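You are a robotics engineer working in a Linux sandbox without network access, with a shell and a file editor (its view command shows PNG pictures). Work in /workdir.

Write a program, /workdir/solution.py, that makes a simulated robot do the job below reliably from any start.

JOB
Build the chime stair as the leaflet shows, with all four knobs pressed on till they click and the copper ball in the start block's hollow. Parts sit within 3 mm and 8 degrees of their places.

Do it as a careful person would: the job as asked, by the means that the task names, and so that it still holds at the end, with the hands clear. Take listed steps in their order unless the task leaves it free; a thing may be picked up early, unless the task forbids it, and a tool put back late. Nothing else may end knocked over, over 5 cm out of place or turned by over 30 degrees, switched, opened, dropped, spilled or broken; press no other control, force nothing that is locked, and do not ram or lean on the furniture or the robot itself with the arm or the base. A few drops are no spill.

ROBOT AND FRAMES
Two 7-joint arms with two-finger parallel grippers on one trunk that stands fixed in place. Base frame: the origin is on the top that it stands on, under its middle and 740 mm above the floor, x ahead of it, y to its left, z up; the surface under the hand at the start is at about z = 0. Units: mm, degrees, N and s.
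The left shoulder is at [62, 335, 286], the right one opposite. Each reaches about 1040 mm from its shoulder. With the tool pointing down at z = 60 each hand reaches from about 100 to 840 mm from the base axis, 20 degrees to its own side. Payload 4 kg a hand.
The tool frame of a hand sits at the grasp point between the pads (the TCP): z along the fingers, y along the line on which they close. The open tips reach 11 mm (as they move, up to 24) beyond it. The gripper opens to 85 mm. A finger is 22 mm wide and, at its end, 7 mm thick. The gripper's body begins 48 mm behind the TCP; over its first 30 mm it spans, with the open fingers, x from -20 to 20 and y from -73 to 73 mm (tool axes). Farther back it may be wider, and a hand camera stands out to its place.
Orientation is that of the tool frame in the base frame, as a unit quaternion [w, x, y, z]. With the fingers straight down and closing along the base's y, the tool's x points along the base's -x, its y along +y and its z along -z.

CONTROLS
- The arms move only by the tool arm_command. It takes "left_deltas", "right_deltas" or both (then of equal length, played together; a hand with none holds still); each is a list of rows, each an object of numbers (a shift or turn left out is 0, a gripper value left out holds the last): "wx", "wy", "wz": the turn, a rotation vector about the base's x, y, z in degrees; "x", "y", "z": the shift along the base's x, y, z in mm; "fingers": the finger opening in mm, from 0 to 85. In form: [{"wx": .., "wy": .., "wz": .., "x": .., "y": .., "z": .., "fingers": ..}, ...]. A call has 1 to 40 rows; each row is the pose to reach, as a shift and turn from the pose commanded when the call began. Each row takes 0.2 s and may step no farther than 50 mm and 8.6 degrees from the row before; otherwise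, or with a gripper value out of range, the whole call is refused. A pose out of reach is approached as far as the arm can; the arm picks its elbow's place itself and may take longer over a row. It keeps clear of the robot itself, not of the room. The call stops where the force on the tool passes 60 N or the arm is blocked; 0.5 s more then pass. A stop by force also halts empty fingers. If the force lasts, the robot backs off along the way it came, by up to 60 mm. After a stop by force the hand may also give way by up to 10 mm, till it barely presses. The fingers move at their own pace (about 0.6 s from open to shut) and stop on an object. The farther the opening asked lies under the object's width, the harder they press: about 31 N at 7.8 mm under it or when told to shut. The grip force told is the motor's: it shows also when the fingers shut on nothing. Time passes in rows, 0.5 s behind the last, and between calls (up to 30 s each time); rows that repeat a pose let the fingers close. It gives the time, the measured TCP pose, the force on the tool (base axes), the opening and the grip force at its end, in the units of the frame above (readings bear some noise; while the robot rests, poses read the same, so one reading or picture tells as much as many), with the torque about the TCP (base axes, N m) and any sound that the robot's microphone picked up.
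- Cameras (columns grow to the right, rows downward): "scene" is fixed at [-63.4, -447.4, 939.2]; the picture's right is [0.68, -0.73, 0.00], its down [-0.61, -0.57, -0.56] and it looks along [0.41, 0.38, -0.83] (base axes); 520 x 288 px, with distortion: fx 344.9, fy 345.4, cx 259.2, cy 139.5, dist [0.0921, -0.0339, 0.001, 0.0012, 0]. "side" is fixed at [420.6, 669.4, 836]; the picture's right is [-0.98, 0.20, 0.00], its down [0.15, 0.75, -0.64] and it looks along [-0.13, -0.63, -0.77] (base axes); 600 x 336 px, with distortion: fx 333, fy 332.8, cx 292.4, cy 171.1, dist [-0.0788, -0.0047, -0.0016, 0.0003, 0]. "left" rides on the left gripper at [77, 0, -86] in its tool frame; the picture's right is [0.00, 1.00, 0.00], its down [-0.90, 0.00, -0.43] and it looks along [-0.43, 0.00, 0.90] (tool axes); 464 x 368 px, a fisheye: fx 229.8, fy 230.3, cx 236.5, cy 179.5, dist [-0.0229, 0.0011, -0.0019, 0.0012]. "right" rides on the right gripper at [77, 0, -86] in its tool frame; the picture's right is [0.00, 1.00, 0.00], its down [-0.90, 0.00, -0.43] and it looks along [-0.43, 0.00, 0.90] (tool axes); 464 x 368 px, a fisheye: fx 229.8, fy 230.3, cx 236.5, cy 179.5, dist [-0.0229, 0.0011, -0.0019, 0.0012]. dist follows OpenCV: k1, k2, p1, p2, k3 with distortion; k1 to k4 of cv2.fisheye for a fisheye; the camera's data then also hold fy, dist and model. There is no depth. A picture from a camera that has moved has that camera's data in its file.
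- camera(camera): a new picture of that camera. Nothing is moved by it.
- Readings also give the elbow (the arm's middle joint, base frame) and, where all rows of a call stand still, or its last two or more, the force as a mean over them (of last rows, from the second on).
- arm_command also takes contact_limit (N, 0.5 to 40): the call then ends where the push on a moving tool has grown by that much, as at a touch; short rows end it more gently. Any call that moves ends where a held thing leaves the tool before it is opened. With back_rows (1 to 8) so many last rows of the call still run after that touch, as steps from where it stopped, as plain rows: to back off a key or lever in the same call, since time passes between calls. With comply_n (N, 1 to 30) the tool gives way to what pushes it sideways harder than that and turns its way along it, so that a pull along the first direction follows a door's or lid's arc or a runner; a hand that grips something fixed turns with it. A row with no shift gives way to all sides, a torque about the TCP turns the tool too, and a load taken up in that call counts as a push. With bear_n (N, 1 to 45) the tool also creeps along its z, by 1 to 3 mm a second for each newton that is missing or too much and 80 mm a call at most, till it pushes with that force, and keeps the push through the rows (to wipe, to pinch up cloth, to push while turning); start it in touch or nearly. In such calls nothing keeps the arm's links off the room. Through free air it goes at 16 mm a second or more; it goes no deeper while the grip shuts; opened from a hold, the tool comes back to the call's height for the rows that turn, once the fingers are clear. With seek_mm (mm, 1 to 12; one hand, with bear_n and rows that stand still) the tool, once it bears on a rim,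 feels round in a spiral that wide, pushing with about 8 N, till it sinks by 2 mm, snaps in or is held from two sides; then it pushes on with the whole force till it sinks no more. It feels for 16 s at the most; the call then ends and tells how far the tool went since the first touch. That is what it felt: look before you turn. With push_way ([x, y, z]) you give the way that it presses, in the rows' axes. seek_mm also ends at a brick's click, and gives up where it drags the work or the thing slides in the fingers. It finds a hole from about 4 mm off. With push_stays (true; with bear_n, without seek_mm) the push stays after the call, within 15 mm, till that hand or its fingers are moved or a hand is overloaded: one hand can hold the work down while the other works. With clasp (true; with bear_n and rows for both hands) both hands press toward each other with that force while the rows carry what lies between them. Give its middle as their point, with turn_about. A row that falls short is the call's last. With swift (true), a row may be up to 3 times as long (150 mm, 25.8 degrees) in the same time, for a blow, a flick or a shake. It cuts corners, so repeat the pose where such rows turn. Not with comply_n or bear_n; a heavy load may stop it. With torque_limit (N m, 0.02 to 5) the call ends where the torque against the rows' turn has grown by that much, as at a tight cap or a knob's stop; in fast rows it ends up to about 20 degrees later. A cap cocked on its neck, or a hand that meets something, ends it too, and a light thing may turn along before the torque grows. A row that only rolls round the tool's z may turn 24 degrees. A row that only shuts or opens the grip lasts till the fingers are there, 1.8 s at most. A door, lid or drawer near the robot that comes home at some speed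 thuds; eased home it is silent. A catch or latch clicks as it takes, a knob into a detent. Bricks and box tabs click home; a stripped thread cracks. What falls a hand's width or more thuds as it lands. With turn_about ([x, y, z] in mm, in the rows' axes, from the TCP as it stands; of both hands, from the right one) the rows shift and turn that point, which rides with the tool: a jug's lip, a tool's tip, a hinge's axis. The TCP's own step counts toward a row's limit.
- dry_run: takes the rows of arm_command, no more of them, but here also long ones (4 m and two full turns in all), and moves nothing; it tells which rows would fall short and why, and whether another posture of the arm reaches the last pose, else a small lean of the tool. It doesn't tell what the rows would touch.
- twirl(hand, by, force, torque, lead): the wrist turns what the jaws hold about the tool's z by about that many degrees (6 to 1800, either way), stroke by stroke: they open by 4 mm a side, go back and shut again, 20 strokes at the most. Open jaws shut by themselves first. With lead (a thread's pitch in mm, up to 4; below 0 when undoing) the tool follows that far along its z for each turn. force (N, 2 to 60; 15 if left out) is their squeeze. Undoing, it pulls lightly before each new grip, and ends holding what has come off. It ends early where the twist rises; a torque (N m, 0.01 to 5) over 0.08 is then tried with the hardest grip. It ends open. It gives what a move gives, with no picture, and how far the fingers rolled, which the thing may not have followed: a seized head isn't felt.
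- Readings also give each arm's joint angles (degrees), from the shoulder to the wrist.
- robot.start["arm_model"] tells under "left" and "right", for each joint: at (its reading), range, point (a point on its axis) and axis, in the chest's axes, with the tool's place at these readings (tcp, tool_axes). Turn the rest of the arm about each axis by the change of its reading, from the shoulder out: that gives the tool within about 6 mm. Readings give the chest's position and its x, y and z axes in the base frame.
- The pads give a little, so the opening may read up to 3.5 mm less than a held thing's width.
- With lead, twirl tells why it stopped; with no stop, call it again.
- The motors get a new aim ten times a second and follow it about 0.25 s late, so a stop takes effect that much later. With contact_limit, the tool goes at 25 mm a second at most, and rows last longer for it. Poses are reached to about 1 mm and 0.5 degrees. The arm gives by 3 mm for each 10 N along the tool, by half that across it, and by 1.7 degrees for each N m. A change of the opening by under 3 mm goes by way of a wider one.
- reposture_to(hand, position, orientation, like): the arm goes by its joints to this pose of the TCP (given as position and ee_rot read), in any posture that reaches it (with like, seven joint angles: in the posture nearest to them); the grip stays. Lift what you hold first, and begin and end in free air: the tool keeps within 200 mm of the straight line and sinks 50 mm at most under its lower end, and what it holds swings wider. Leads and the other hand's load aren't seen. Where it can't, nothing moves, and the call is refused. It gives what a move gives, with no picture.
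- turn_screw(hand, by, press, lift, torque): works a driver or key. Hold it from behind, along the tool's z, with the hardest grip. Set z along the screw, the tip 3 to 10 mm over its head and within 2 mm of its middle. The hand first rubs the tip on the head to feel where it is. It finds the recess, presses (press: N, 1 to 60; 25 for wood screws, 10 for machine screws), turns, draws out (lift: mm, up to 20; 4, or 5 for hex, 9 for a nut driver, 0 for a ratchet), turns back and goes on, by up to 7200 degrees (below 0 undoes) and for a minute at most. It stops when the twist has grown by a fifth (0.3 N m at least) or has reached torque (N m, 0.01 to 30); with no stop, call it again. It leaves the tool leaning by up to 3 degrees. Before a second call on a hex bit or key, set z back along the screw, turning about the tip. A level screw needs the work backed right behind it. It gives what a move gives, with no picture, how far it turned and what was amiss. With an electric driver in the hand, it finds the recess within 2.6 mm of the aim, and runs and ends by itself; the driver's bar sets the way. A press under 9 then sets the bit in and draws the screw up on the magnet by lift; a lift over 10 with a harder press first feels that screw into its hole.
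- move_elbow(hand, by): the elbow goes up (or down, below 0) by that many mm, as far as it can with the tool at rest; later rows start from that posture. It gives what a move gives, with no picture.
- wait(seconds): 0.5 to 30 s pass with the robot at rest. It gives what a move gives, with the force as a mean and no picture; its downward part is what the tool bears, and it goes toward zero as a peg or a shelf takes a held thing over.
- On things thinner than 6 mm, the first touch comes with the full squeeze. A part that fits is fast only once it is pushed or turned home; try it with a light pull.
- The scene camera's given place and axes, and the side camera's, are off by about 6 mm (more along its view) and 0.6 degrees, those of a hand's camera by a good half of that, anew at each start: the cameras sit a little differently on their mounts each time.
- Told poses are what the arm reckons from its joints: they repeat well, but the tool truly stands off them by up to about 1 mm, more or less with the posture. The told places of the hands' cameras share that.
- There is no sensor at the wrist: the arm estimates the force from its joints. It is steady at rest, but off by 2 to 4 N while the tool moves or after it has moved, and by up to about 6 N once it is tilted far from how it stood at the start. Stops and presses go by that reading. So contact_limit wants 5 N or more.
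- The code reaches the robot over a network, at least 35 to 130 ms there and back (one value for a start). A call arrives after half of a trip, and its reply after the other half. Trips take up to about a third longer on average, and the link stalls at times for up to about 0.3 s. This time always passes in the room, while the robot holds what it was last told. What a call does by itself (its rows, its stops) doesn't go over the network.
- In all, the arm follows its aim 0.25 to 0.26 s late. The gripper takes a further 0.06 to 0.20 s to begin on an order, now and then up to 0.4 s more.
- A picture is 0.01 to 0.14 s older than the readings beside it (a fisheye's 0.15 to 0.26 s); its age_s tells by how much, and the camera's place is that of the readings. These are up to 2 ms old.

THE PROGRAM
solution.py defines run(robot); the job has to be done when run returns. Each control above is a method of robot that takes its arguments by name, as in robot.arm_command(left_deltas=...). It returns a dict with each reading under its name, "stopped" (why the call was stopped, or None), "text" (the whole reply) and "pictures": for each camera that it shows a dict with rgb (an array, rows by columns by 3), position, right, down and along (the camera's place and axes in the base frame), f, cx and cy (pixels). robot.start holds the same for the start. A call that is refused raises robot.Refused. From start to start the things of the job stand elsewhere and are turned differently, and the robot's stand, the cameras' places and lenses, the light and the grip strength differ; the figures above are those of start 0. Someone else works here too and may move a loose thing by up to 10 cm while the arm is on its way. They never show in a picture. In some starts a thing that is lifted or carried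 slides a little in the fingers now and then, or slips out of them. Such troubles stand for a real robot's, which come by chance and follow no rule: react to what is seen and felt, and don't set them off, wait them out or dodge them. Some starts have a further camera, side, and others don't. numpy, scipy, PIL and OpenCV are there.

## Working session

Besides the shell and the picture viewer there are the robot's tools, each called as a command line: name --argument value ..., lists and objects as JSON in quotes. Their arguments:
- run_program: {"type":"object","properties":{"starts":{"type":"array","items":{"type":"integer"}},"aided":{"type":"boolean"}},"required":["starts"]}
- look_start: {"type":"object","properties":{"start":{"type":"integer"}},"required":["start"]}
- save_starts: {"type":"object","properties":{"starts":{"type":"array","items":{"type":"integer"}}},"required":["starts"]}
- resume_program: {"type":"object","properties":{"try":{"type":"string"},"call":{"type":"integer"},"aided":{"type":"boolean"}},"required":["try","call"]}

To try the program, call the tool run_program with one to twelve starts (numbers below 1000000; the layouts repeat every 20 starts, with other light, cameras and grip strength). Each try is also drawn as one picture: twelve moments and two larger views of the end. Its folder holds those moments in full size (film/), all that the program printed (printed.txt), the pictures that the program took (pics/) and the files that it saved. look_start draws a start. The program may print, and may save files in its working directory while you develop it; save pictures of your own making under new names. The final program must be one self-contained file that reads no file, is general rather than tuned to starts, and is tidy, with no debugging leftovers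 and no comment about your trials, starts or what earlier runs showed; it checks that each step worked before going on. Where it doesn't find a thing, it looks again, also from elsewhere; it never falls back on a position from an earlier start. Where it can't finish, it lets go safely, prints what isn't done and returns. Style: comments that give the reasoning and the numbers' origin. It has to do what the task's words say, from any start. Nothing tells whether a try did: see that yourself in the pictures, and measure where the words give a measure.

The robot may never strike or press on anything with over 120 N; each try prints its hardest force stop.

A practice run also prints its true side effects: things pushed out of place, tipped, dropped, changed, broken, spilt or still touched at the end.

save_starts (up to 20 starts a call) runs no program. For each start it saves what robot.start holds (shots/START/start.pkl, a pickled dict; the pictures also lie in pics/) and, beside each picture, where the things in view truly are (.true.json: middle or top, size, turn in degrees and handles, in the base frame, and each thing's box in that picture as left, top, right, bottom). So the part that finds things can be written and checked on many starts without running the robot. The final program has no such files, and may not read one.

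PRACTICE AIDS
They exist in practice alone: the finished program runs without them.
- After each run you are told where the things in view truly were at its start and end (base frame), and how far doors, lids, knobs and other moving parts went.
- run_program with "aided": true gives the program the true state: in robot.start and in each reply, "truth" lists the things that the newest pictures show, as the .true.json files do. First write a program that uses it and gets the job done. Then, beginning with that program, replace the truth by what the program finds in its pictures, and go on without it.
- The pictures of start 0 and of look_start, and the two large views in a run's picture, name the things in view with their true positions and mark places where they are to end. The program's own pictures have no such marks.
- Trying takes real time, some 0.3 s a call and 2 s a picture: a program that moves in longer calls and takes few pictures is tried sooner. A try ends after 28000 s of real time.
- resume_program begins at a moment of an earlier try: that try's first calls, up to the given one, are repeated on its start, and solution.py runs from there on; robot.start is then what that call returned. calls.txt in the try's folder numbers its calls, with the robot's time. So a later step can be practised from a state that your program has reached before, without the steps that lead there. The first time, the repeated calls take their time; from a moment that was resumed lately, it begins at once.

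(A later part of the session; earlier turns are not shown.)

```bash
cd /workdir; ls; wc -l src/*.py dev/*.py
```

```text
dev
pics
runs
shots
solution.py
src
start0
tools_show.py
   104 src/a_frames.py
   434 src/b_shapes.py
   263 src/c_vision.py
   177 src/d_arm.py
   252 src/e_parts.py
   183 src/f_scene.py
   272 src/g_move.py
   169 src/h_plan.py
   300 src/i_job.py
    62 src/y_dev.py
    30 dev/brief.py
    15 dev/build.py
    17 dev/drops.py
     4 dev/ed.py
    15 dev/edgefit.py
   107 dev/fit0.py
    16 dev/kin0.py
    12 dev/lg.py
    78 dev/lib0.py
    14 dev/lint.py
    19 dev/m_base.py
    61 dev/m_parts.py
    76 dev/t.py
    13 dev/t1.py
    28 dev/t_detect.py
    25 dev/t_fall.py
    34 dev/t_plan.py
    25 dev/t_recover.py
    15 dev/t_route.py
    20 dev/t_survey.py
    13 dev/truths.py
    20 dev/util.py
    31 dev/x_drop.py
  2904 total
```

```bash
cd /workdir; cat src/a_frames.py src/b_shapes.py
```

```text
"""Build the chime stair with two arms and their hand cameras.

Every part is an edge model. It is found by sweeping that model over the pictures and
measured by fitting it to their edges. Just above its seat, the held part and the work are
measured in one picture, so that the errors of arm and camera cancel; force does the rest.

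Lengths are in mm, angles in degrees, forces in N. Poses are 4 x 4 matrices. The parts'
sizes were measured by fitting these same models to close pictures from many sides.
"""
import collections
import functools
import itertools
import math
import re

import cv2
import numpy as np
from numpy.linalg import inv, norm
from scipy.spatial.transform import Rotation


# ---------------------------------------------------------------- poses

X, Y, Z = np.eye(3)


def placed(position, rotation):
    T = np.eye(4)
    T[:3, :3], T[:3, 3] = rotation.as_matrix(), position
    return T


def pose(x=0.0, y=0.0, z=0.0, wx=0.0, wy=0.0, wz=0.0):
    """The pose with this shift and this rotation vector."""
    return placed((x, y, z), Rotation.from_rotvec([wx, wy, wz], degrees=True))


def numbers(T):
    """The inverse of pose()."""
    return np.r_[T[:3, 3], Rotation.from_matrix(T[:3, :3]).as_rotvec(degrees=True)]


def apply(T, points):
    return np.asarray(points, float) @ T[:3, :3].T + T[:3, 3]


def raised(T, height):
    return pose(z=height) @ T


def bearing(vector):
    """The direction of a vector, seen from above."""
    return math.degrees(math.atan2(vector[1], vector[0]))


def heading(T):
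    return bearing(T[:3, 0])


def levelled(T, z):
    return pose(T[0, 3], T[1, 3], z, wz=heading(T))


def apart(A, B):
    """The level distance between two poses."""
    return norm(A[:2, 3] - B[:2, 3])


def turned(A, B):
    """The angle between two poses."""
    return norm(numbers(inv(A) @ B)[3:])


def tilt(T):
    return math.degrees(math.acos(np.clip(T[2, 2], -1, 1)))


def stood(up):
    """The shortest turn that makes the direction `up` point upward."""
    axis = unit(np.cross(up, Z) + 1e-6 * Y)
    return pose(0, 0, 0, *axis * math.degrees(math.acos(np.clip(unit(up)[2], -1, 1))))


def turns_about(point, *vectors):
    """No turn, and the turns by these rotation vectors about a point."""
    return [pose(*point, *vector) @ pose(*-np.array(point)) for vector in [(0, 0, 0), *vectors]]


def by_first(entry):
    return entry[0]


def wrap(angle):
    return (angle + 180) % 360 - 180


def unit(v):
    return v / (norm(v, axis=-1, keepdims=True) + 1e-12)


def spoke(angle):
    return np.array([math.cos(math.radians(angle)), math.sin(math.radians(angle)), 0.0])


# ---------------------------------------------------------------- shapes

# An edge lies between a face and its neighbour. An OUTLINE shows while just one of the two is
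# turned to the camera, a CREASE while both are, and a RIM whenever the face is. The light comes
# from above, so the last two need one face that is turned more upward than the other.
OUTLINE, RIM, CREASE = -1, 0, 1

# Tints: the mix of red, green and blue in which a face stands out from what is beside it.
LIGHT = (0.33, 0.33, 0.33)
DARK = (-0.33, -0.33, -0.33)
PLANK = (1.0, 0.0, -0.3)
WOOD = (0.8, 0.0, -0.8)
GREEN = (-0.5, 1.0, -0.5)
COPPER = (1.0, -0.2, -0.8)


class Shape:
    """Points on a thing's edges, for the cameras, and boxes that fill it, for hiding and
    for collisions. The origin is under its middle. It looks the same after `period` degrees."""

    def __init__(self, period=360, convex=False):
        self.period = period
        self.convex = convex                # if so, it can't hide an edge that faces the camera
        self.edges = np.zeros((0, 13))      # point, face's normal, neighbour's normal, tint, kind
        self.solids = []                    # (pose, half sizes)
        self.hue = None                     # in degrees, where only its colour tells it from others

    def dot(self, point, face, neighbour, tint, kind):
        self.edges = np.vstack([self.edges, np.r_[point, face, neighbour, tint, kind]])

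    def line(self, a, b, face, neighbour, tint, kind, spacing=3.0):
        a, b = np.asarray(a, float), np.asarray(b, float)
        count = max(1, round(norm(b - a) / spacing) - 1)
        for k in range(1, count + 1):
            self.dot(a + (b - a) * k / (count + 1), face, neighbour, tint, kind)

    def rectangle(self, T, a, b, tint, kind, hollow=False, inset=0.0, spacing=3.0):
        """The edge of a face 2a by 2b in the xy plane of T, or of a hollow in that plane."""
        for out, along, far, half in ((X, Y, a, b), (Y, X, b, a)):
            for s in (-1, 1):
                ends = apply(T, [s * far * out + e * (half - inset) * along for e in (-1, 1)])
                outward = T[:3, :3] @ out * (-s if hollow else s)
                self.line(*ends, T[:3, 2], outward, tint, kind, spacing)

    def ring(self, centre, radius, tint, kind, hollow=False, count=16):
        for out in map(spoke, np.arange(count) * 360 / count):
            self.dot(centre + radius * out, Z, -out if hollow else out, tint, kind)

    def solid(self, xs, ys, zs, T=np.eye(4)):
        spans = np.array([xs, ys, zs], float)
        self.solids.append((T @ pose(*spans.mean(1)), np.ptp(spans, axis=1) / 2))

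    def brick(self, a, b, height, tint, kinds):
        """The edges of a box 2a by 2b that stands on the origin."""
        for kind in kinds:
            self.rectangle(pose(z=height), a, b, tint, kind)
            self.rectangle(pose(wx=180), a, b, tint, kind)
            for u, v in itertools.product((-X, X), (-Y, Y)):
                self.line(a * u + b * v, a * u + b * v + height * Z, u, v, tint, kind)

    def drum(self, x, y, radius, bottom, top, tint=None, lid=True, foot=False):
        """An upright cylinder: as a prism of 24 sides for its edges, and of 8 for its solid."""
        if radius < 4:
            self.solid((x - radius, x + radius), (y - radius, y + radius), (bottom, top))
        else:
            a, b = radius * 0.92, radius * 0.38
            for angle in (0, 45, 90, 135):
                self.solid((-a, a), (-b, b), (bottom, top), pose(x, y, wz=angle))
        if tint is None:
            return
        for angle in range(0, 360, 15):
            out = spoke(angle)
            low, high = (np.array([x, y, z]) + radius * out for z in (bottom, top))
            self.line(low, high, spoke(angle + 7.5), spoke(angle - 7.5), tint, OUTLINE, 2.5)
            if foot:
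                self.dot(low, out, -Z, tint, OUTLINE)
        if lid:
            self.ring((x, y, top), radius, tint, OUTLINE, count=24 if radius > 4 else 12)

    def add(self, other, T):
        """Make another shape, at T, a piece of this one."""
        edges = other.edges.copy()
        edges[:, :3] = apply(T, edges[:, :3])
        for k in (3, 6):
            edges[:, k:k + 3] = edges[:, k:k + 3] @ T[:3, :3].T
        self.edges = np.vstack([self.edges, edges])
        self.solids += [(T @ S, half) for S, half in other.solids]

    def turned_to(self, sight, up):
        """The edges that the light brings out. The face that comes first is, for an outline, the
        one turned more towards `sight`, and for a crease the one turned more upward."""
        edges = self.edges.copy()
        kind, fold = edges[:, 12], edges[:, 3:6] - edges[:, 6:9]
        swap = (kind == OUTLINE) & ((sight * fold).sum(1) < 0) | (kind == CREASE) & (fold @ up < 0)
        edges[swap, 3:9] = np.roll(edges[swap, 3:9], 3, axis=1)
        return edges[(kind == OUTLINE) | (edges[:, 3:6] @ up > 0.3)]

    def facing(self, eye, up):
        """The edge points that show from `eye`, if nothing is in the way."""
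        edges = self.turned_to(eye - self.edges[:, :3], up)
        face, neighbour = (((eye - edges[:, :3]) * edges[:, k:k + 3]).sum(1) for k in (3, 6))
        return edges[(face > 0) & (neighbour * edges[:, 12] >= 0)]

    def lying(self, up):
        """The pose in which it lies on the origin with its direction `up` upward."""
        T = stood(up)
        x, y, _ = apply(T, self.middle)
        return pose(-x, -y, -apply(T, self.edges[:, :3])[:, 2].min()) @ T

    def middle(self):
        return (self.skin.min(0) + self.skin.max(0)) / 2

    def skin(self):
        """Points all over the solids, close together on the small ones."""
        points = []
        for T, half in self.solids:
            spacing = np.clip(half.min(), 4, 12)
            axes = [np.linspace(-h, h, 2 + int(2 * h / spacing)) for h in half]
            grid = np.stack(np.meshgrid(*axes), -1).reshape(-1, 3)
            points.append(apply(T, grid[(np.abs(grid) > half - 1e-6).any(1)]))
        return np.vstack(points)


class Sphere(Shape):
    def __init__(self, radius, tint):
        super().__init__(period=0, convex=True)
        self.radius = radius
        self.ring((0, 0, radius), radius, tint, RIM, count=24)
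        self.drum(0, 0, radius, 0, 2 * radius)

    def facing(self, eye, up):
        """A ball's outline is the ring that lies across the line of sight. Its outermost
        0.45 mm mirror the surroundings and so lose their colour."""
        sight = unit(eye - self.radius * Z)
        across = unit(np.cross(sight, [0.6, 0.8, 0.0]))
        edges = self.edges.copy()
        edges[:, 6:9] = self.edges[:, 6:8] @ np.array([across, np.cross(sight, across)])
        edges[:, 3:6] = sight
        edges[:, :3] = self.radius * Z + (self.radius - 0.45) * edges[:, 6:9]
        return edges


BASE_TOP = 22.0
SEAT = 16.0             # height of the floors of grooves and pockets
TRAY_FLOOR, TRAY_RIM, RAILS = 4.0, 10.5, 13.0
STEP = 27.0             # length of a stringer's step; each is 8 lower than the last
WASHER = 2.0            # a bar rests on washers this high
GROOVES = [pose(0, s * 35.3, SEAT, wz=-s * 4.88) for s in (-1, 1)]
BAR_LENGTHS = (150.0, 141.6, 133.6, 122.5, 115.7, 106.1)
BAR_COLOURS = {         # hue and tint
    'red': (2, (1.0, -0.5, -0.5)), 'orange': (27, (0.8, 0.0, -0.8)),
    'yellow': (53, (0.5, 0.5, -1.0)), 'green': (136, (-0.8, 0.8, 0.0)),
    'blue': (220, (-0.8, 0.0, 0.8)), 'purple': (272, (0.2, -0.9, 0.7))}
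EYES = (np.array([-98.0, 0, 57]), np.array([98.0, 0, 0]))       # undersides of a fence's eyes
EYE_HEIGHT = 14.0
RAIL_UP = unit(np.array([0.29, 0, 1]))      # a fence's rail falls by 0.29 for each mm
POST = 21.8             # a post stands this high over its collar
HOLLOW = 3.0            # depth of the ball's hollow


def step_top(k):
    return 64.0 - 8 * k


def base_shape():
    """x runs from START to END; the grooves draw together towards END."""
    shape = Shape()
    top = pose(z=BASE_TOP)
    shape.rectangle(top, 134.5, 74.5, PLANK, RIM, inset=6, spacing=5)
    for groove in GROOVES:
        shape.rectangle(raised(groove, BASE_TOP - SEAT), 81.5, 6.35, PLANK, RIM, hollow=True)
    shape.rectangle(top @ pose(-106), 22.4, 25.45, PLANK, RIM, hollow=True)
    shape.rectangle(top @ pose(106), 21.4, 25.45, PLANK, RIM, hollow=True)
    shape.solid((-135, 135), (-75, 75), (0, BASE_TOP))
    return shape


def stringer_shape():
    """x runs from the high end to the low one."""
    shape = Shape()
    for k in range(6):
        top, a, b = step_top(k), (k - 3) * STEP, (k - 2) * STEP
        pin = (k - 2.5) * 27.1
        shape.solid((a, b), (-6, 6), (0, top))
        shape.drum(pin, 0, 1.7, top, top + 12)
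        shape.ring((pin, 0, top + WASHER), 5.0, DARK, OUTLINE, count=12)
        shape.ring((pin, 0, top), 5.0, DARK, CREASE, count=12)
        for side in (-Y, Y):
            shape.line((a, 0, top) + 6 * side, (b, 0, top) + 6 * side, Z, side, WOOD, OUTLINE)
            shape.line((a, 0, top) + 6 * side, (b, 0, top) + 6 * side, Z, side, PLANK, CREASE)
            shape.line((a, 0, 0) + 6 * side, (b, 0, 0) + 6 * side, side, -Z, WOOD, OUTLINE, 7)
        shape.line((b, -6, top), (b, 6, top), Z, X, PLANK, CREASE, 2)
    for end, top in ((-X, step_top(0)), (X, step_top(5))):
        foot = 81 * end
        shape.line(foot - 6 * Y, foot + 6 * Y, end, -Z, WOOD, OUTLINE, 2)
        shape.line(foot + (0, -6, top), foot + (0, 6, top), Z, end, WOOD, OUTLINE, 2)
        for side in (-Y, Y):
            shape.line(foot + 6 * side, foot + 6 * side + top * Z, end, side, WOOD, OUTLINE)
    shape.line((-81, -6, step_top(0)), (-81, 6, step_top(0)), Z, -X, PLANK, CREASE, 2)
    return shape


def bar_shape(k, hue, tint):
    """The bar for step k; it is long along y, and its holes match the pins on that step."""
    shape = Shape(period=180)
    shape.hue, half = hue, BAR_LENGTHS[k] / 2
    shape.brick(11, half, 5, tint, [OUTLINE])
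    shape.solid((-11, 11), (-half, half), (0, 5))
    holes = Shape()
    for s in (-1, 1):
        holes.ring((0, s * (35.35 - (k - 2.5) * 2.305), 0), 2.55, DARK, RIM, count=12)
    for face in (pose(z=5), pose(wy=180)):
        shape.add(holes, face)
    return shape


def add_posts(shape, x, foot, collar):
    """Two posts, each with a collar on which a fence's eye rests."""
    for y in (-16, 16):
        shape.drum(x, y, 7, foot, collar)
        shape.ring((x, y, collar), 7, LIGHT, RIM)
        shape.drum(x, y, 3, collar, collar + POST - 1, LIGHT, lid=False)
        shape.ring((x, y, collar + POST - 0.5), 2.8, LIGHT, OUTLINE, count=12)


def block_shape():
    shape = Shape()
    shape.brick(22, 25, 78, LIGHT, [OUTLINE, CREASE])
    shape.solid((-22, 22), (-25, 25), (0, 78))
    shape.ring((-12, 0, 78), 6.6, LIGHT, RIM, hollow=True)
    add_posts(shape, 8, 78, 84.7)
    return shape


def box_shape():
    shape = Shape()
    shape.brick(21, 25, 25, LIGHT, [OUTLINE, CREASE])
    shape.rectangle(pose(z=25), 18, 22, LIGHT, RIM, hollow=True)
    for s in (-1, 1):
        shape.solid((s * 18, s * 21), (-25, 25), (0, 25))
        shape.solid((-21, 21), (s * 22, s * 25), (0, 25))
    shape.solid((-21, 21), (-25, 25), (0, 3))
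    add_posts(shape, -8, 3, 27.7)
    return shape


def fence_shape():
    """Two eyes and, between them, a rail 8 by 8."""
    shape = Shape()
    for x, y, z in EYES:
        shape.drum(x, y, 7, z, z + EYE_HEIGHT, GREEN, foot=True)
        shape.ring((x, y, z + EYE_HEIGHT), 3.4, GREEN, RIM, hollow=True, count=12)
    slope = pose(z=36) @ inv(stood(RAIL_UP))
    shape.solid((-95, 95), (-4, 4), (-3.9, 3.9), slope)
    for side in (-Y, Y):
        for level, faces in ((3.9, (RAIL_UP, side)), (-3.9, (side, -RAIL_UP))):
            ends = apply(slope, [(x, 0, level) + 4 * side for x in (-92, 92)])
            shape.line(*ends, *faces, GREEN, OUTLINE, 4)
    return shape


def fence_stand_shape():
    """The two pegs on which a fence waits; its origin is the fence's."""
    shape = Shape()
    for x, y, z in EYES:
        shape.drum(x, y, 7, -6, z - 2)
        shape.drum(x, y, 1.5, z, z + 10)
    return shape


def knob_shape():
    shape = Shape(period=0, convex=True)
    shape.drum(0, 0, 7.5, 0, 13, DARK, foot=True)
    return shape


def leaflet_shape():
    """An A3 sheet on a wedge that leans it back by 30 degrees; the origin is its foot."""
    shape = Shape()
    sheet = pose(wy=-60) @ pose(148.5)
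    shape.rectangle(sheet, 148.5, 210, LIGHT, RIM, spacing=10)
    shape.edges = shape.edges[shape.edges[:, 2] < 200]
    shape.solid((-148.5, 148.5), (-210, 210), (-120, 0), sheet)
    shape.solid((90, 200), (-210, 210), (0, 150))
    return shape


def walls_shape():
    """The two walls that meet at the table's far right corner."""
    shape = Shape()
    shape.solid((0, 300), (-300, 1500), (0, 1500))
    shape.solid((-1000, 300), (-300, 0), (0, 1500))
    return shape


def tray_shape(a, b, tint):
    """A tray 2a by 2b: a floor and a thin rim."""
    shape = Shape(period=180)
    shape.rectangle(pose(z=TRAY_RIM), a, b, tint, OUTLINE, inset=6, spacing=8)
    shape.solid((-a, a), (-b, b), (0, TRAY_FLOOR))
    for angle, far, half in ((0, a, b), (90, b, a), (180, a, b), (270, b, a)):
        side = pose(wz=angle)
        foot = apply(side, [(far, 6 - half, 0), (far, half - 6, 0)])
        shape.line(*foot, side[:3, 0], -Z, tint, OUTLINE, 8)
        shape.solid((far - 3, far), (-half, half), (0, TRAY_RIM), side)
    return shape


def pale_tray_shape():
    """Two rails run along it, on which the bars lie."""
    shape = tray_shape(143, 143, LIGHT)
    for y in (-81, -41):
        shape.solid((-140, 140), (y - 3, y + 3), (0, RAILS))
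    return shape


def mounts_shape():
    """The table, the robot's trunk with its pole, and the columns of the two arms."""
    shape = Shape()
    shape.solid((-200, 1200), (-1200, 1200), (-100, 0))
    shape.drum(0, 0, 54, 0, 140)
    shape.drum(-10, 0, 35, 0, 900)
    for y in (-330, 330):
        shape.drum(60, y, 54, 0, 340)
    return shape


def link_shape(length):
    """A link is 46 in radius; the rest is the room that one arm leaves the other."""
    shape = Shape()
    shape.drum(0, 0, 100, -60, length + 60)
    return shape


def idle_hand_shape():
    """All that a hand and its camera take up, and 35 to spare."""
    shape = Shape()
    shape.drum(0, 0, 135, -365, 25)
    return shape


def tip_reach(gap):
    """How far the finger tips stand beyond the TCP: they swing on links 57 mm long."""
    return math.sqrt(57.15 ** 2 - (gap / 2 - 5.2) ** 2) - 32.8


@functools.lru_cache(maxsize=None)
def hand_shape(gap):
    """Gripper, camera and wrist, in the tool's frame; the last two with 5 mm to spare."""
    shape = Shape()
    tip, pad = tip_reach(gap), gap / 2
    for s in (-1, 1):
        shape.solid((-11, 11), (s * pad, s * (pad + 7)), (tip - 6, tip))
        shape.solid((-11, 11), (s * pad, s * (pad + 13.5)), (tip - 40, tip - 6))
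        shape.solid((-16, 16), (s * (pad + 3), s * (pad + 27)), (tip - 62, tip - 36))
        shape.solid((-20, 20), (s * (pad / 2 + 4), s * (pad / 2 + 50)), (-60, tip - 58))
    shape.solid((-20, 20), (-73, 73), (-85, -55))
    shape.solid((-61, 103), (-27, 27), (-127, -79))
    shape.solid((-53, 85), (-53, 53), (-177, -133))
    shape.drum(0, 0, 46, -133, -80)
    shape.drum(0, 0, 51, -365, -133)
    return shape


class Solids:
    """The solids of several (shape, pose) pairs, ready for tests with many points."""

    def __init__(self, placed):
        solids = [(T @ S, half) for shape, T in placed for S, half in shape.solids]
        self.centre = np.array([T[:3, 3] for T, _ in solids]).reshape(-1, 3)
        self.axes = np.array([T[:3, :3] for T, _ in solids]).reshape(-1, 3, 3)
        self.half = np.array([half for _, half in solids]).reshape(-1, 3)

    def near(self, low, high):
        """Those that may reach into the box between two corners."""
        extent = np.einsum('kij,kj->ki', np.abs(self.axes), self.half)
        some = ((self.centre + extent > low) & (self.centre - extent < high)).all(1)
        return self.centre[some, None], self.axes[some], self.half[some, None]

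    def clearance(self, points, enough):
        """The least distance from the points to a solid (below 0: inside), up to `enough`."""
        least = enough
        for centre, axes, half in zip(*self.near(points.min(0) - enough, points.max(0) + enough)):
            out = np.abs((points - centre) @ axes) - half
            worst = out.max(1)
            close = worst < least
            if close.any():
                outside = norm(np.maximum(out[close], 0), axis=1)
                least = min(least, (outside + np.minimum(worst[close], 0)).min())
        return least

    def hide(self, points, eye, margin):
        """Which points are hidden from `eye` by a solid that is grown by `margin`."""
        ends = np.vstack([points, eye])
        centre, axes, half = self.near(ends.min(0) - 2, ends.max(0) + 2)
        start = (points - centre) @ axes
        way = (eye - centre) @ axes - start + 1e-9
        a, b = (-half - margin - start) / way, (half + margin - start) / way
        enter, leave = np.minimum(a, b).max(2), np.maximum(a, b).min(2)
        return ((enter < leave) & (leave > 0) & (enter < 1)).any(0)


class Relief:
    """A map of how high the things stand, each grown by `margin` to all sides. It leaves out
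    those that are too tall to pass over."""

    CELL, FIRST = 4.0, np.array([-400.0, -1100.0])

    def __init__(self, placed, margin):
        self.heights = np.zeros((350, 550), np.float32)
        solids = Solids(placed)
        for centre, axes, half in zip(solids.centre, solids.axes, solids.half + self.CELL / 2):
            extent = np.abs(axes) @ half
            if self.CELL < centre[2] + extent[2] < 300:
                (i0, i1), (j0, j1) = self.cells(np.array([centre - extent, centre + extent]))
                cells = np.dstack(np.mgrid[i0:i1 + 1, j0:j1 + 1]) * self.CELL + self.FIRST
                start = cells @ axes[:2] - centre @ axes        # upright lines through the cells
                a, b = ((s * half - start) / (axes[2] + 1e-9) for s in (-1, 1))
                enter, leave = np.minimum(a, b).max(2), np.maximum(a, b).min(2)
                patch = self.heights[i0:i1 + 1, j0:j1 + 1]
                patch[:] = np.maximum(patch, (leave - self.CELL / 2) * (enter < leave))
        disc = cv2.getStructuringElement(cv2.MORPH_ELLIPSE, [2 * round(margin / self.CELL) + 1] * 2)
        self.heights = cv2.dilate(self.heights, disc)

    def cells(self, points):
        cells = np.round((points[:, :2] - self.FIRST) / self.CELL).astype(int)
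        return tuple(np.clip(cells, 0, np.array(self.heights.shape) - 1).T)

    def under(self, points):
        return self.heights[self.cells(points)]
```

```bash
cd /workdir; cat src/c_vision.py src/d_arm.py
```

```text
# ---------------------------------------------------------------- vision

CAMERA = pose(77, 0, -86, wy=-25.5) @ pose(wz=90)       # a hand camera, in its tool's frame


class Guess:
    """A pose to be fitted, and how far it may be off along and about the axes of `pivot`,
    a frame that rides with it."""

    def __init__(self, T, spread, pivot=np.eye(4)):
        self.pivot = pivot
        self.frame = self.prior = T @ pivot
        self.spread = np.array(spread, float)

    @property
    def T(self):
        return self.frame @ inv(self.pivot)

    def strayed(self):
        return numbers(inv(self.prior) @ self.frame)


class View:
    """A picture of a hand's fisheye camera."""

    def __init__(self, picture, tcp, mount, gap):
        self.focal = np.array([picture['f'], picture['fy']])
        self.middle = np.array([picture['cx'], picture['cy']])
        self.distortion = np.array(picture['dist'], float)
        # The camera's axes are told more finely than the tool's; the place is the tool's.
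        axes = np.array([picture['right'], picture['down'], picture['along']]).T
        self.tool = placed(tcp, Rotation.from_matrix(axes @ CAMERA[:3, :3].T))
        self.mount = mount                  # how the camera truly sits, against its told place
        self.error = Guess(np.eye(4), [0.4] * 3 + [0.08] * 3)       # the arm's own error here
        rgb = np.asarray(picture['rgb'], np.float32)
        self.light = rgb * rgb / 255        # blurred edges are even-sided only in linear light
        self.log = np.log(rgb + 8)          # steps in this don't depend on lamp or colour cast
        self.free = self.free_area(gap)

    @property
    def T(self):
        return self.tool @ CAMERA @ self.error.T @ self.mount.T

    @property
    def eye(self):
        return self.T[:3, 3]

    def project(self, points):
        q = apply(inv(self.T), points)
        r = np.hypot(q[..., 0], q[..., 1]) + 1e-9
        angle = np.arctan2(r, q[..., 2])
        bent = angle * np.polyval(np.r_[self.distortion[::-1], 1], angle * angle)
        return q[..., :2] * (bent / r)[..., None] * self.focal + self.middle

    def free_area(self, gap):
        """The pixels inside the lens's circle that don't show the hand itself."""
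        free = np.zeros(self.log.shape[:2], np.uint8)
        cv2.circle(free, tuple(int(v) for v in self.middle), int(1.05 * self.focal[0]), 1, -1)
        free[:3] = free[-3:] = free[:, :3] = free[:, -3:] = 0
        corners = np.array(list(itertools.product((-1, 0, 1), repeat=3)))
        for T, half in hand_shape(round(gap)).solids[:9]:
            pixels = self.project(apply(self.tool @ T, corners * half))
            cv2.fillConvexPoly(free, cv2.convexHull(pixels.round().astype(np.int32)), 0)
        return cv2.erode(free, np.ones((7, 7), np.uint8))

    def sample(self, image, pixels, mode=cv2.INTER_LINEAR):
        return cv2.remap(image, pixels.astype(np.float32), None, mode)

    def shows(self, points):
        pixels = self.project(np.reshape(points, (-1, 1, 3)))
        return self.sample(self.free, pixels, cv2.INTER_NEAREST)[:, 0] > 0

    def hue_miss(self, shape, T):
        """How far the hue of a shape's middle is from what it should be. Where a channel is
        burnt out, the hue is false; so the dimmer half of the points is asked."""
        points = apply(T, shape.skin * [0.6, 0.8, 1])
        points = points[self.shows(points)]
        if len(points) < len(shape.skin) / 4:
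            return math.nan
        rgb = np.sqrt(self.sample(self.light, self.project(points[:, None]))[:, 0])
        dim = np.median(rgb[rgb.max(1) <= np.median(rgb.max(1))], axis=0)
        return abs(wrap(cv2.cvtColor(dim[None, None], cv2.COLOR_RGB2HSV)[0, 0, 0] - shape.hue))

    def shade(self, points, T, others):
        """How much darker than their mean some points of a level face show, if the face is at T;
        None unless all of it is in view, and at 20 degrees or more."""
        points = apply(T, points)
        if (unit(self.eye - points[0]) @ T[:3, 2] < 0.34 or not self.shows(points).all()
                or others.hide(points, self.eye, -0.5).any()):
            return None
        light = self.sample(self.log, self.project(points[:, None]))[:, 0].mean(1)
        return light.mean() - light

    def is_screened(self, shape, T, others):
        """Whether other things stand in front of a good part of a shape."""
        return others.hide(apply(T, shape.skin) + Z, self.eye, 0.5).mean() > 0.25

    def table_corner(self):
        """The table is bluer than the walls, by 4 to 10 percent. Ahead and to the right, find
        where that ends. None if the picture doesn't show it."""
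        xs, ys = np.arange(150.0, 900, 5), np.arange(-200.0, -900, -5)
        pixels = self.project(np.dstack([*np.meshgrid(xs, ys), np.zeros((len(ys), len(xs)))]))
        blue = self.sample(self.log @ np.float32([-1, 0.5, 0.5]), pixels)
        free = self.sample(self.free, pixels, cv2.INTER_NEAREST) > 0

        def foot(ticks, lines, masks):
            # The upper quartile of a line is the table's, even if a tray lies across most of it.
            profile = [np.percentile(line[mask], 75) if mask.sum() > 8 else math.nan
                       for line, mask in zip(lines, masks)]
            fall = np.nan_to_num(np.convolve(profile, [-1] * 6 + [1] * 6, 'valid') / 6)
            steps = np.flatnonzero(fall > 0.02)         # the last one is the wall's
            return ticks[steps[-1] + 2] if len(steps) else None

        y = foot(ys, blue[:, xs < 650], free[:, xs < 650])
        if y is None:
            return None
        rows = (ys > y + 20) & (ys < y + 250)
        x = foot(xs[xs > 600], blue[rows][:, xs > 600].T, free[rows][:, xs > 600].T)
        return None if x is None else pose(x, y)

    def find_edges(self, shape, T, others, reach):
        """Look across each visible edge of a shape, within `reach` pixels, for the step in its
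        tint. Gives the points, the edges' normals in the picture, the offsets in pixels, and
        weights from 0 (no step) to 1 (a step of about a fifth of the brightness)."""
        edges = shape.facing(apply(inv(T), self.eye), T[2, :3])
        points = apply(T, edges[:, :3])
        face, out = edges[:, 3:6] @ T[:3, :3].T, edges[:, 6:9] @ T[:3, :3].T
        pixels = self.project(points)
        along = self.project(points + unit(np.cross(face, out))) - pixels
        seen = self.shows(points) & (norm(along, axis=1) > 0.2)
        seen[seen] = ~others.hide(points[seen], self.eye, np.array([1.2, 1.2, -1.0]))
        if not shape.convex:
            seen[seen] = ~Solids([(shape, T)]).hide(points[seen], self.eye, -0.5)
        if not seen.any():
            return np.zeros((0, 3)), np.zeros((0, 2)), np.zeros(0), np.zeros(0)
        edges, points, pixels, along = edges[seen], points[seen], pixels[seen], unit(along[seen])
        normal = along[:, ::-1] * [-1, 1]
        normal *= np.sign(((self.project(points + out[seen]) - pixels) * normal).sum(1))[:, None]

        at = np.arange(-reach - 2, reach + 2.01, 0.5)
        across = pixels[:, None] + at[:, None] * normal[:, None]
        # On the shiny ball, the highlight would outweigh the outline in linear light.
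        shiny = isinstance(shape, Sphere)
        image = self.log if shiny else self.light
        colour = sum(self.sample(image, across + k * along[:, None]) for k in (-1.2, 0, 1.2))
        value = (colour * edges[:, None, 9:12]).sum(2)
        fall = value[:, :-4] + value[:, 1:-3] - value[:, 3:-1] - value[:, 4:]
        at = at[2:-2]
        peak = (fall[:, 1:-1] >= fall[:, :-2]) & (fall[:, 1:-1] > fall[:, 2:])
        liking = np.where(peak, fall[:, 1:-1] * np.exp(-(at[1:-1] / reach) ** 2), 0)
        rows, best = np.arange(len(points)), liking.argmax(1) + 1
        before, top, after = (fall[rows, best + k] for k in (-1, 0, 1))
        offset = at[best] + 0.25 * (before - after) / np.minimum(before - 2 * top + after, -1e-6)
        contrast = top / (3 if shiny else colour[rows, best + 2].mean(1) + 10)
        weight = np.clip(contrast / 0.25 - 0.15, 0, 1) * (liking.max(1) > 0)
        return points, normal, np.where(weight > 0, offset, 0), weight

    def sweep(self, shape, centre, radius, z, yaws=None, keep=4):
        """Slide and turn a shape's level edges over the plane at height z, within a square
        round `centre`. Gives the poses that match best."""
        edges = shape.turned_to(Z, Z)
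        edges = edges[(edges[:, 5] > 0.05) & (edges[:, 8] < 0.3) | (edges[:, 8] < -0.95)]
        edges = edges[::1 + len(edges) // 260]
        size = norm(edges[:, :2], axis=1).max()
        cell = float(np.clip(size / 20, 1.5, 4))
        cells, rim = 2 * int(radius / cell) + 1, int(size / cell) + 2
        ticks = (np.arange(cells + 2 * rim) - rim - cells // 2) * cell
        gx, gy = np.meshgrid(centre[0] + ticks, centre[1] + ticks)
        # An edge at the foot of a side shows on the camera's side, like a crease at its top.
        foot = edges[:, 8] < -0.95
        normals = np.where(foot[:, None], edges[:, 3:5], edges[:, 6:8])
        kinds = np.where(foot, CREASE, edges[:, 12])
        slopes, answers = {}, {}

        def answer(level, tint, kind, sector):
            """Real part: the step in this direction. Imaginary part: whether it is in view."""
            if (level, tint) not in slopes:
                pixels = self.project(np.dstack([gx, gy, np.full_like(gx, z + level)]))
                image = self.sample(self.log @ np.float32(tint), pixels)
                slopes[level, tint] = (np.gradient(cv2.GaussianBlur(image, (0, 0), 0.8)),
                                       self.sample(self.free, pixels, cv2.INTER_NEAREST) > 0)
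            if (level, tint, kind, sector) not in answers:
                (dy, dx), free = slopes[level, tint]
                nx, ny, _ = spoke(sector * 22.5)
                free = free & (kind * (nx * (self.eye[0] - gx) + ny * (self.eye[1] - gy)) >= 0)
                step = np.tanh(-(nx * dx + ny * dy) / 0.08)
                answers[level, tint, kind, sector] = (free * (step + 1j)).astype(np.complex64)
            return answers[level, tint, kind, sector]

        if yaws is None:
            yaws = np.arange(0, max(shape.period, 1), min(10, 80 * cell / size))
        keys = [(4 * round(e[2] / 4), tuple(e[9:12]), kind) for e, kind in zip(edges, kinds)]
        best, best_yaw = np.full((cells, cells), -1.0), np.zeros((cells, cells))
        for yaw in yaws:
            places = (apply(pose(wz=yaw), edges[:, :3]) / cell).round().astype(int) + rim
            sectors = np.round((np.degrees(np.arctan2(*normals.T[::-1])) + yaw) / 22.5) % 16
            total = np.zeros((cells, cells), np.complex64)
            for (i, j, _), key, sector in zip(places, keys, sectors):
                total += answer(*key, sector)[j:j + cells, i:i + cells]
            score = total.real / (total.imag + 0.2 * len(edges))
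            best_yaw[score > best] = yaw
            best = np.maximum(best, score)
        found = []
        for _ in range(keep):
            j, i = np.unravel_index(best.argmax(), best.shape)
            if best[j, i] > 0.15:
                found.append(pose(gx[0, i + rim], gy[j + rim, 0], z, wz=best_yaw[j, i]))
            cv2.circle(best, (int(i), int(j)), int(min(size + 3, 20) / cell), -1, -1)
        return found


def fit(views, things, others=(), reaches=(5, 3, 2, 1.5), calibrate=False):
    """Move the guesses in `things`, a list of (shape, Guess), until their edges lie on those
    in the views: robust Gauss-Newton, with a search that narrows from round to round.
    `others` are (shape, pose) pairs that may stand in the way. With `calibrate`, the camera's
    mount and the arm's error in each view are fitted too.
    Gives for each thing the share of its visible edge points that were met; a thing of which
    little is in view gets a low share."""
    guesses = [guess for _, guess in things]
    if calibrate:
        guesses += [view.error for view in views] + list({view.mount for view in views})
    column = {guess: 6 * k for k, guess in enumerate(guesses)}
    # Blur and shadows make a thing look a little fatter or leaner than it is, which must not be
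    # taken for its distance. So each gets one more unknown: that growth, of 0.3 pixels or so.
    growth = np.zeros(len(things))
    stiffness = np.concatenate([*(guess.spread for guess in guesses), growth + 0.3]) ** -2.0
    for reach in reaches:
        slopes, offsets, weights, owners = [], [], [], []
        for k, (shape, guess) in enumerate(things):
            rest = Solids([*others, *((s, g.T) for s, g in things if g is not guess)])
            for view in views:
                points, normal, offset, weight = view.find_edges(shape, guess.T, rest, reach)
                pixels = view.project(points)
                pull = np.stack([((view.project(points + 0.1 * axis) - pixels) * normal).sum(1)
                                 for axis in (X, Y, Z)], 1) / 0.1
                slope = np.zeros((len(points), len(stiffness)))
                slope[:, k - len(things)] = 1
                for link, T, sign in ((guess, guess.frame, 1), (view.error, view.T, -1),
                                      (view.mount, view.T, -1)):
                    if link in column:
                        lever = np.radians(np.cross(points - T[:3, 3], pull))
                        slope[:, column[link]:column[link] + 6] = sign * np.hstack(
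                            [pull @ T[:3, :3], lever @ T[:3, :3]])
                slopes.append(slope)
                offsets.append(offset)
                weights.append(weight)
                owners.append(np.full(len(points), k))
        J, offset, weight, owner = map(np.concatenate, (slopes, offsets, weights, owners))
        strayed = np.concatenate([*(guess.strayed() for guess in guesses), growth])
        step, miss = np.zeros(len(stiffness)), offset * 0
        for _ in range(8):
            # Neighbouring points share their errors, so each counts as good to 0.7 pixels only.
            trust = weight / (1 + (miss / max(0.4, reach / 5)) ** 2) / 0.7 ** 2
            step = np.linalg.solve(J.T @ (J * trust[:, None]) + np.diag(stiffness),
                                   J.T @ (trust * offset) - stiffness * strayed)
            miss = offset - J @ step
        for guess in guesses:
            guess.frame = guess.frame @ pose(*step[column[guess]:column[guess] + 6])
    met = np.minimum(2 * weight, 1) * (np.abs(miss) < 0.8)
    return [met[owner == k].sum() / ((owner == k).sum() + np.clip(len(shape.edges) / 20, 8, 15))
            for k, (shape, _) in enumerate(things)]


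# ---------------------------------------------------------------- arms

class Trouble(Exception):
    """A step didn't go as planned."""


# From the robot's arm model: the links from shoulder to elbow, to wrist, to TCP.
UPPER_ARM, FOREARM, HAND = 421.0, 314.5, 310.0

OPEN_BY = 13            # the fingers pass a part this much wider than it is
SQUEEZE = 8             # asking for this much less than the width gives the full 31 N


def downward(x, y, z, facing):
    """The tool pointing down, with its camera on the side that `facing` tells."""
    return pose(x, y, z, wz=facing) @ pose(wx=180)


def way_up(T):
    """The direction in which a hand comes and goes: as upright as can be along its pads."""
    return unit(Z - T[2, 1] * T[:3, 1])


def backed(T, distance):
    return pose(*distance * way_up(T)) @ T


class Arm:
    def __init__(self, robot, side):
        self.robot, self.side = robot, side
        self.sign = 1 if side == 'left' else -1
        self.shoulder = np.array([60.0, 330 * self.sign, 286])
        self.mount = Guess(np.eye(4), [4] * 3 + [0.5] * 3)
        self.load = None                    # the part in its fingers
        self.parked = True
        self.read(robot.start)

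    def read(self, reply):
        w, x, y, z = reply[self.side + '_ee_rot']
        self.T = placed(reply[self.side + '_position'], Rotation.from_quat([x, y, z, w]))
        self.gap = reply[self.side + '_finger_gap']
        self.clicked = bool(re.search('heard:.*(snap|click)', reply['text']))
        self.force = np.array(reply[self.side + '_contact_force'])  #DBG
        log(self, reply)  #DBG
        if self.load and not self.holds(self.load.grip):
            self.load.last_seen, self.load.strayed = self.T @ self.load.held, True
            self.load = None
            self.look()  #DBG
            raise Trouble('it slipped out of the fingers')
        return reply.get('stopped')

    def call(self, control, **arguments):
        """Use one of the robot's controls. Tells why it stopped early, if it did."""
        try:
            return self.read(getattr(self.robot, control)(**arguments))
        except self.robot.Refused as refusal:
            raise Trouble(f'the robot refused a move ({refusal})') from None

    def holds(self, grip, slack=2.5):
        """The pads give, so the opening reads up to 3.5 mm under the width."""
        return -4.5 < self.gap - grip.width < slack

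    def posture(self, T):
        """The joint angles for a pose with the elbow straight up, where it is clear of the
        walls and the work; None if that needs a joint within a few degrees of its end."""
        wrist = T[:3, 3] - HAND * T[:3, 2] - self.shoulder
        cosine = (wrist @ wrist - UPPER_ARM ** 2 - FOREARM ** 2) / (2 * UPPER_ARM * FOREARM)
        if not -0.8 < cosine < 0.93:
            return None
        elbow = math.acos(cosine)
        lift = (math.atan2(math.hypot(*wrist[:2]), wrist[2])
                - math.atan2(FOREARM * math.sin(elbow), UPPER_ARM + FOREARM * cosine))
        swing, lift, elbow = np.degrees([math.atan2(wrist[1], wrist[0]), lift, elbow])
        R = (pose(wz=swing) @ pose(wy=lift + elbow))[:3, :3].T @ T[:3, :3]
        twist, bend, roll = np.degrees([math.atan2(R[1, 2], R[0, 2]), math.acos(R[2, 2]),
                                        math.atan2(R[2, 1], -R[2, 0])])
        s = self.sign
        joints = np.array([-s * swing, lift, 0, elbow, s * twist, bend, wrap(s * roll + 180)])
        if abs(swing) > 130 or abs(twist) > 110 or not 12 < bend < 112 or abs(joints[6]) > 166:
            return None
        return joints

    def links(self, joints):
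        """The poses of upper arm, forearm and tool: the inverse of posture()."""
        swing, lift, _, elbow, twist, bend, roll = joints
        s = self.sign
        upper = pose(*self.shoulder, wz=-s * swing) @ pose(wy=lift)
        fore = upper @ pose(z=UPPER_ARM, wy=elbow)
        wrist = fore @ pose(z=FOREARM, wz=s * twist) @ pose(wy=bend)
        return upper, fore, wrist @ pose(z=HAND, wz=s * roll - 180)

    def body(self, T, hand):
        """The arm with its tool at T, as (shape, pose) pairs."""
        joints = self.posture(T)
        links = [] if joints is None else self.links(joints)
        return [(hand, T), *zip(map(link_shape, (UPPER_ARM, FOREARM)), links)]

    def room(self, T, gap, solids, enough):
        """The hand's clearance at T and on the way down to it, up to `enough`."""
        if self.posture(T) is None or self.posture(raised(T, 120)) is None:
            return -math.inf
        skin = apply(T, hand_shape(round(gap)).skin)
        for height in (1.5, 20, 50):        # the tips may come close to what is under them
            if enough > 0:
                enough = solids.clearance(skin + height * way_up(T), enough)
        return enough

    def room_to_grip(self, T, grip, solids):
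        """The same for the open hand and for the nearly shut one, which must catch nothing else."""
        room = self.room(T, grip.width + OPEN_BY, solids, 3.0)
        skin = apply(backed(T, 1.5), hand_shape(round(grip.width + 3)).skin)
        return solids.clearance(skin, room) if room > 0 else room

    def command(self, rows, fingers=None, **options):
        keys = ('x', 'y', 'z', 'wx', 'wy', 'wz')
        grip = {} if fingers is None else {'fingers': float(fingers)}
        options[self.side + '_deltas'] = [dict(zip(keys, map(float, row)), **grip) for row in rows]
        note('cmd', len(rows), np.round(rows[-1], 2), fingers, {k: v for k, v in options.items() if 'deltas' not in k})  #DBG
        return self.call('arm_command', **options)

    def glide(self, shift, turn=(0, 0, 0), step=25.0, **options):
        """A straight move in rows of at most `step` mm, and one more to settle."""
        count = min(39, max(1, math.ceil(norm(shift) / step), math.ceil(norm(turn) / 8)))
        rows = [np.r_[shift, turn] * min(k / count, 1) for k in range(1, count + 2)]
        return self.command(rows, **options)

    def move(self, goal, **options):
        turn = Rotation.from_matrix(goal[:3, :3] @ self.T[:3, :3].T).as_rotvec(degrees=True)
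        stopped = self.glide(goal[:3, 3] - self.T[:3, 3], turn, **options)
        if not stopped and norm(goal[:3, 3] - self.T[:3, 3]) > 6:
            raise Trouble('the arm fell short')
        return stopped

    def descend(self, goal, step=5):
        """Go down to where nothing should be, ready to stop at a touch."""
        stopped = self.move(goal, step=step, contact_limit=10)
        if stopped and norm(goal[:3, 3] - self.T[:3, 3]) > 2.5:
            raise Trouble('something is in the way')
        return stopped

    def trim(self, position, point=(0, 0, 0), within=0.3):
        """Friction in the joints leaves the tool half a mm off or more. Nudge it until `point`,
        which rides with it, is at `position`."""
        for _ in range(4):
            miss = position - apply(self.T, point)
            if norm(miss[:2]) < within and abs(miss[2]) < 0.8:
                return
            self.glide(0.7 * miss)

    def swing(self, goal):
        """Go by the joints. Unlike long rows, this doesn't let the elbow wander off."""
        x, y, z, w = Rotation.from_matrix(goal[:3, :3]).as_quat().tolist()
        note('swing', numbers(goal)[:3].round(), round(heading(goal)), self.posture(goal).round())  #DBG
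        stopped = self.call('reposture_to', hand=self.side, position=goal[:3, 3].tolist(),
                            orientation=[w, x, y, z], like=self.posture(goal).tolist())
        if stopped:
            raise Trouble(stopped)

    def fingers(self, gap):
        self.command(np.zeros((2, 6)), fingers=gap)

    def let_go(self, away):
        """Open the fingers by less than they took to pass the part, and draw them clear."""
        self.load = None
        self.fingers(self.gap + OPEN_BY - 3)
        self.glide(55 * away, step=12)

    def look(self):
        """The arm creeps on for a moment after a move, and a picture is a quarter second old."""
        self.call('wait', seconds=0.5)
        picture = self.robot.camera(camera=self.side)['pictures'][self.side]
        view = View(picture, self.T[:3, 3], self.mount, self.gap)
        keep(view, self, picture)  #DBG
        self.T = view.tool
        return view
```

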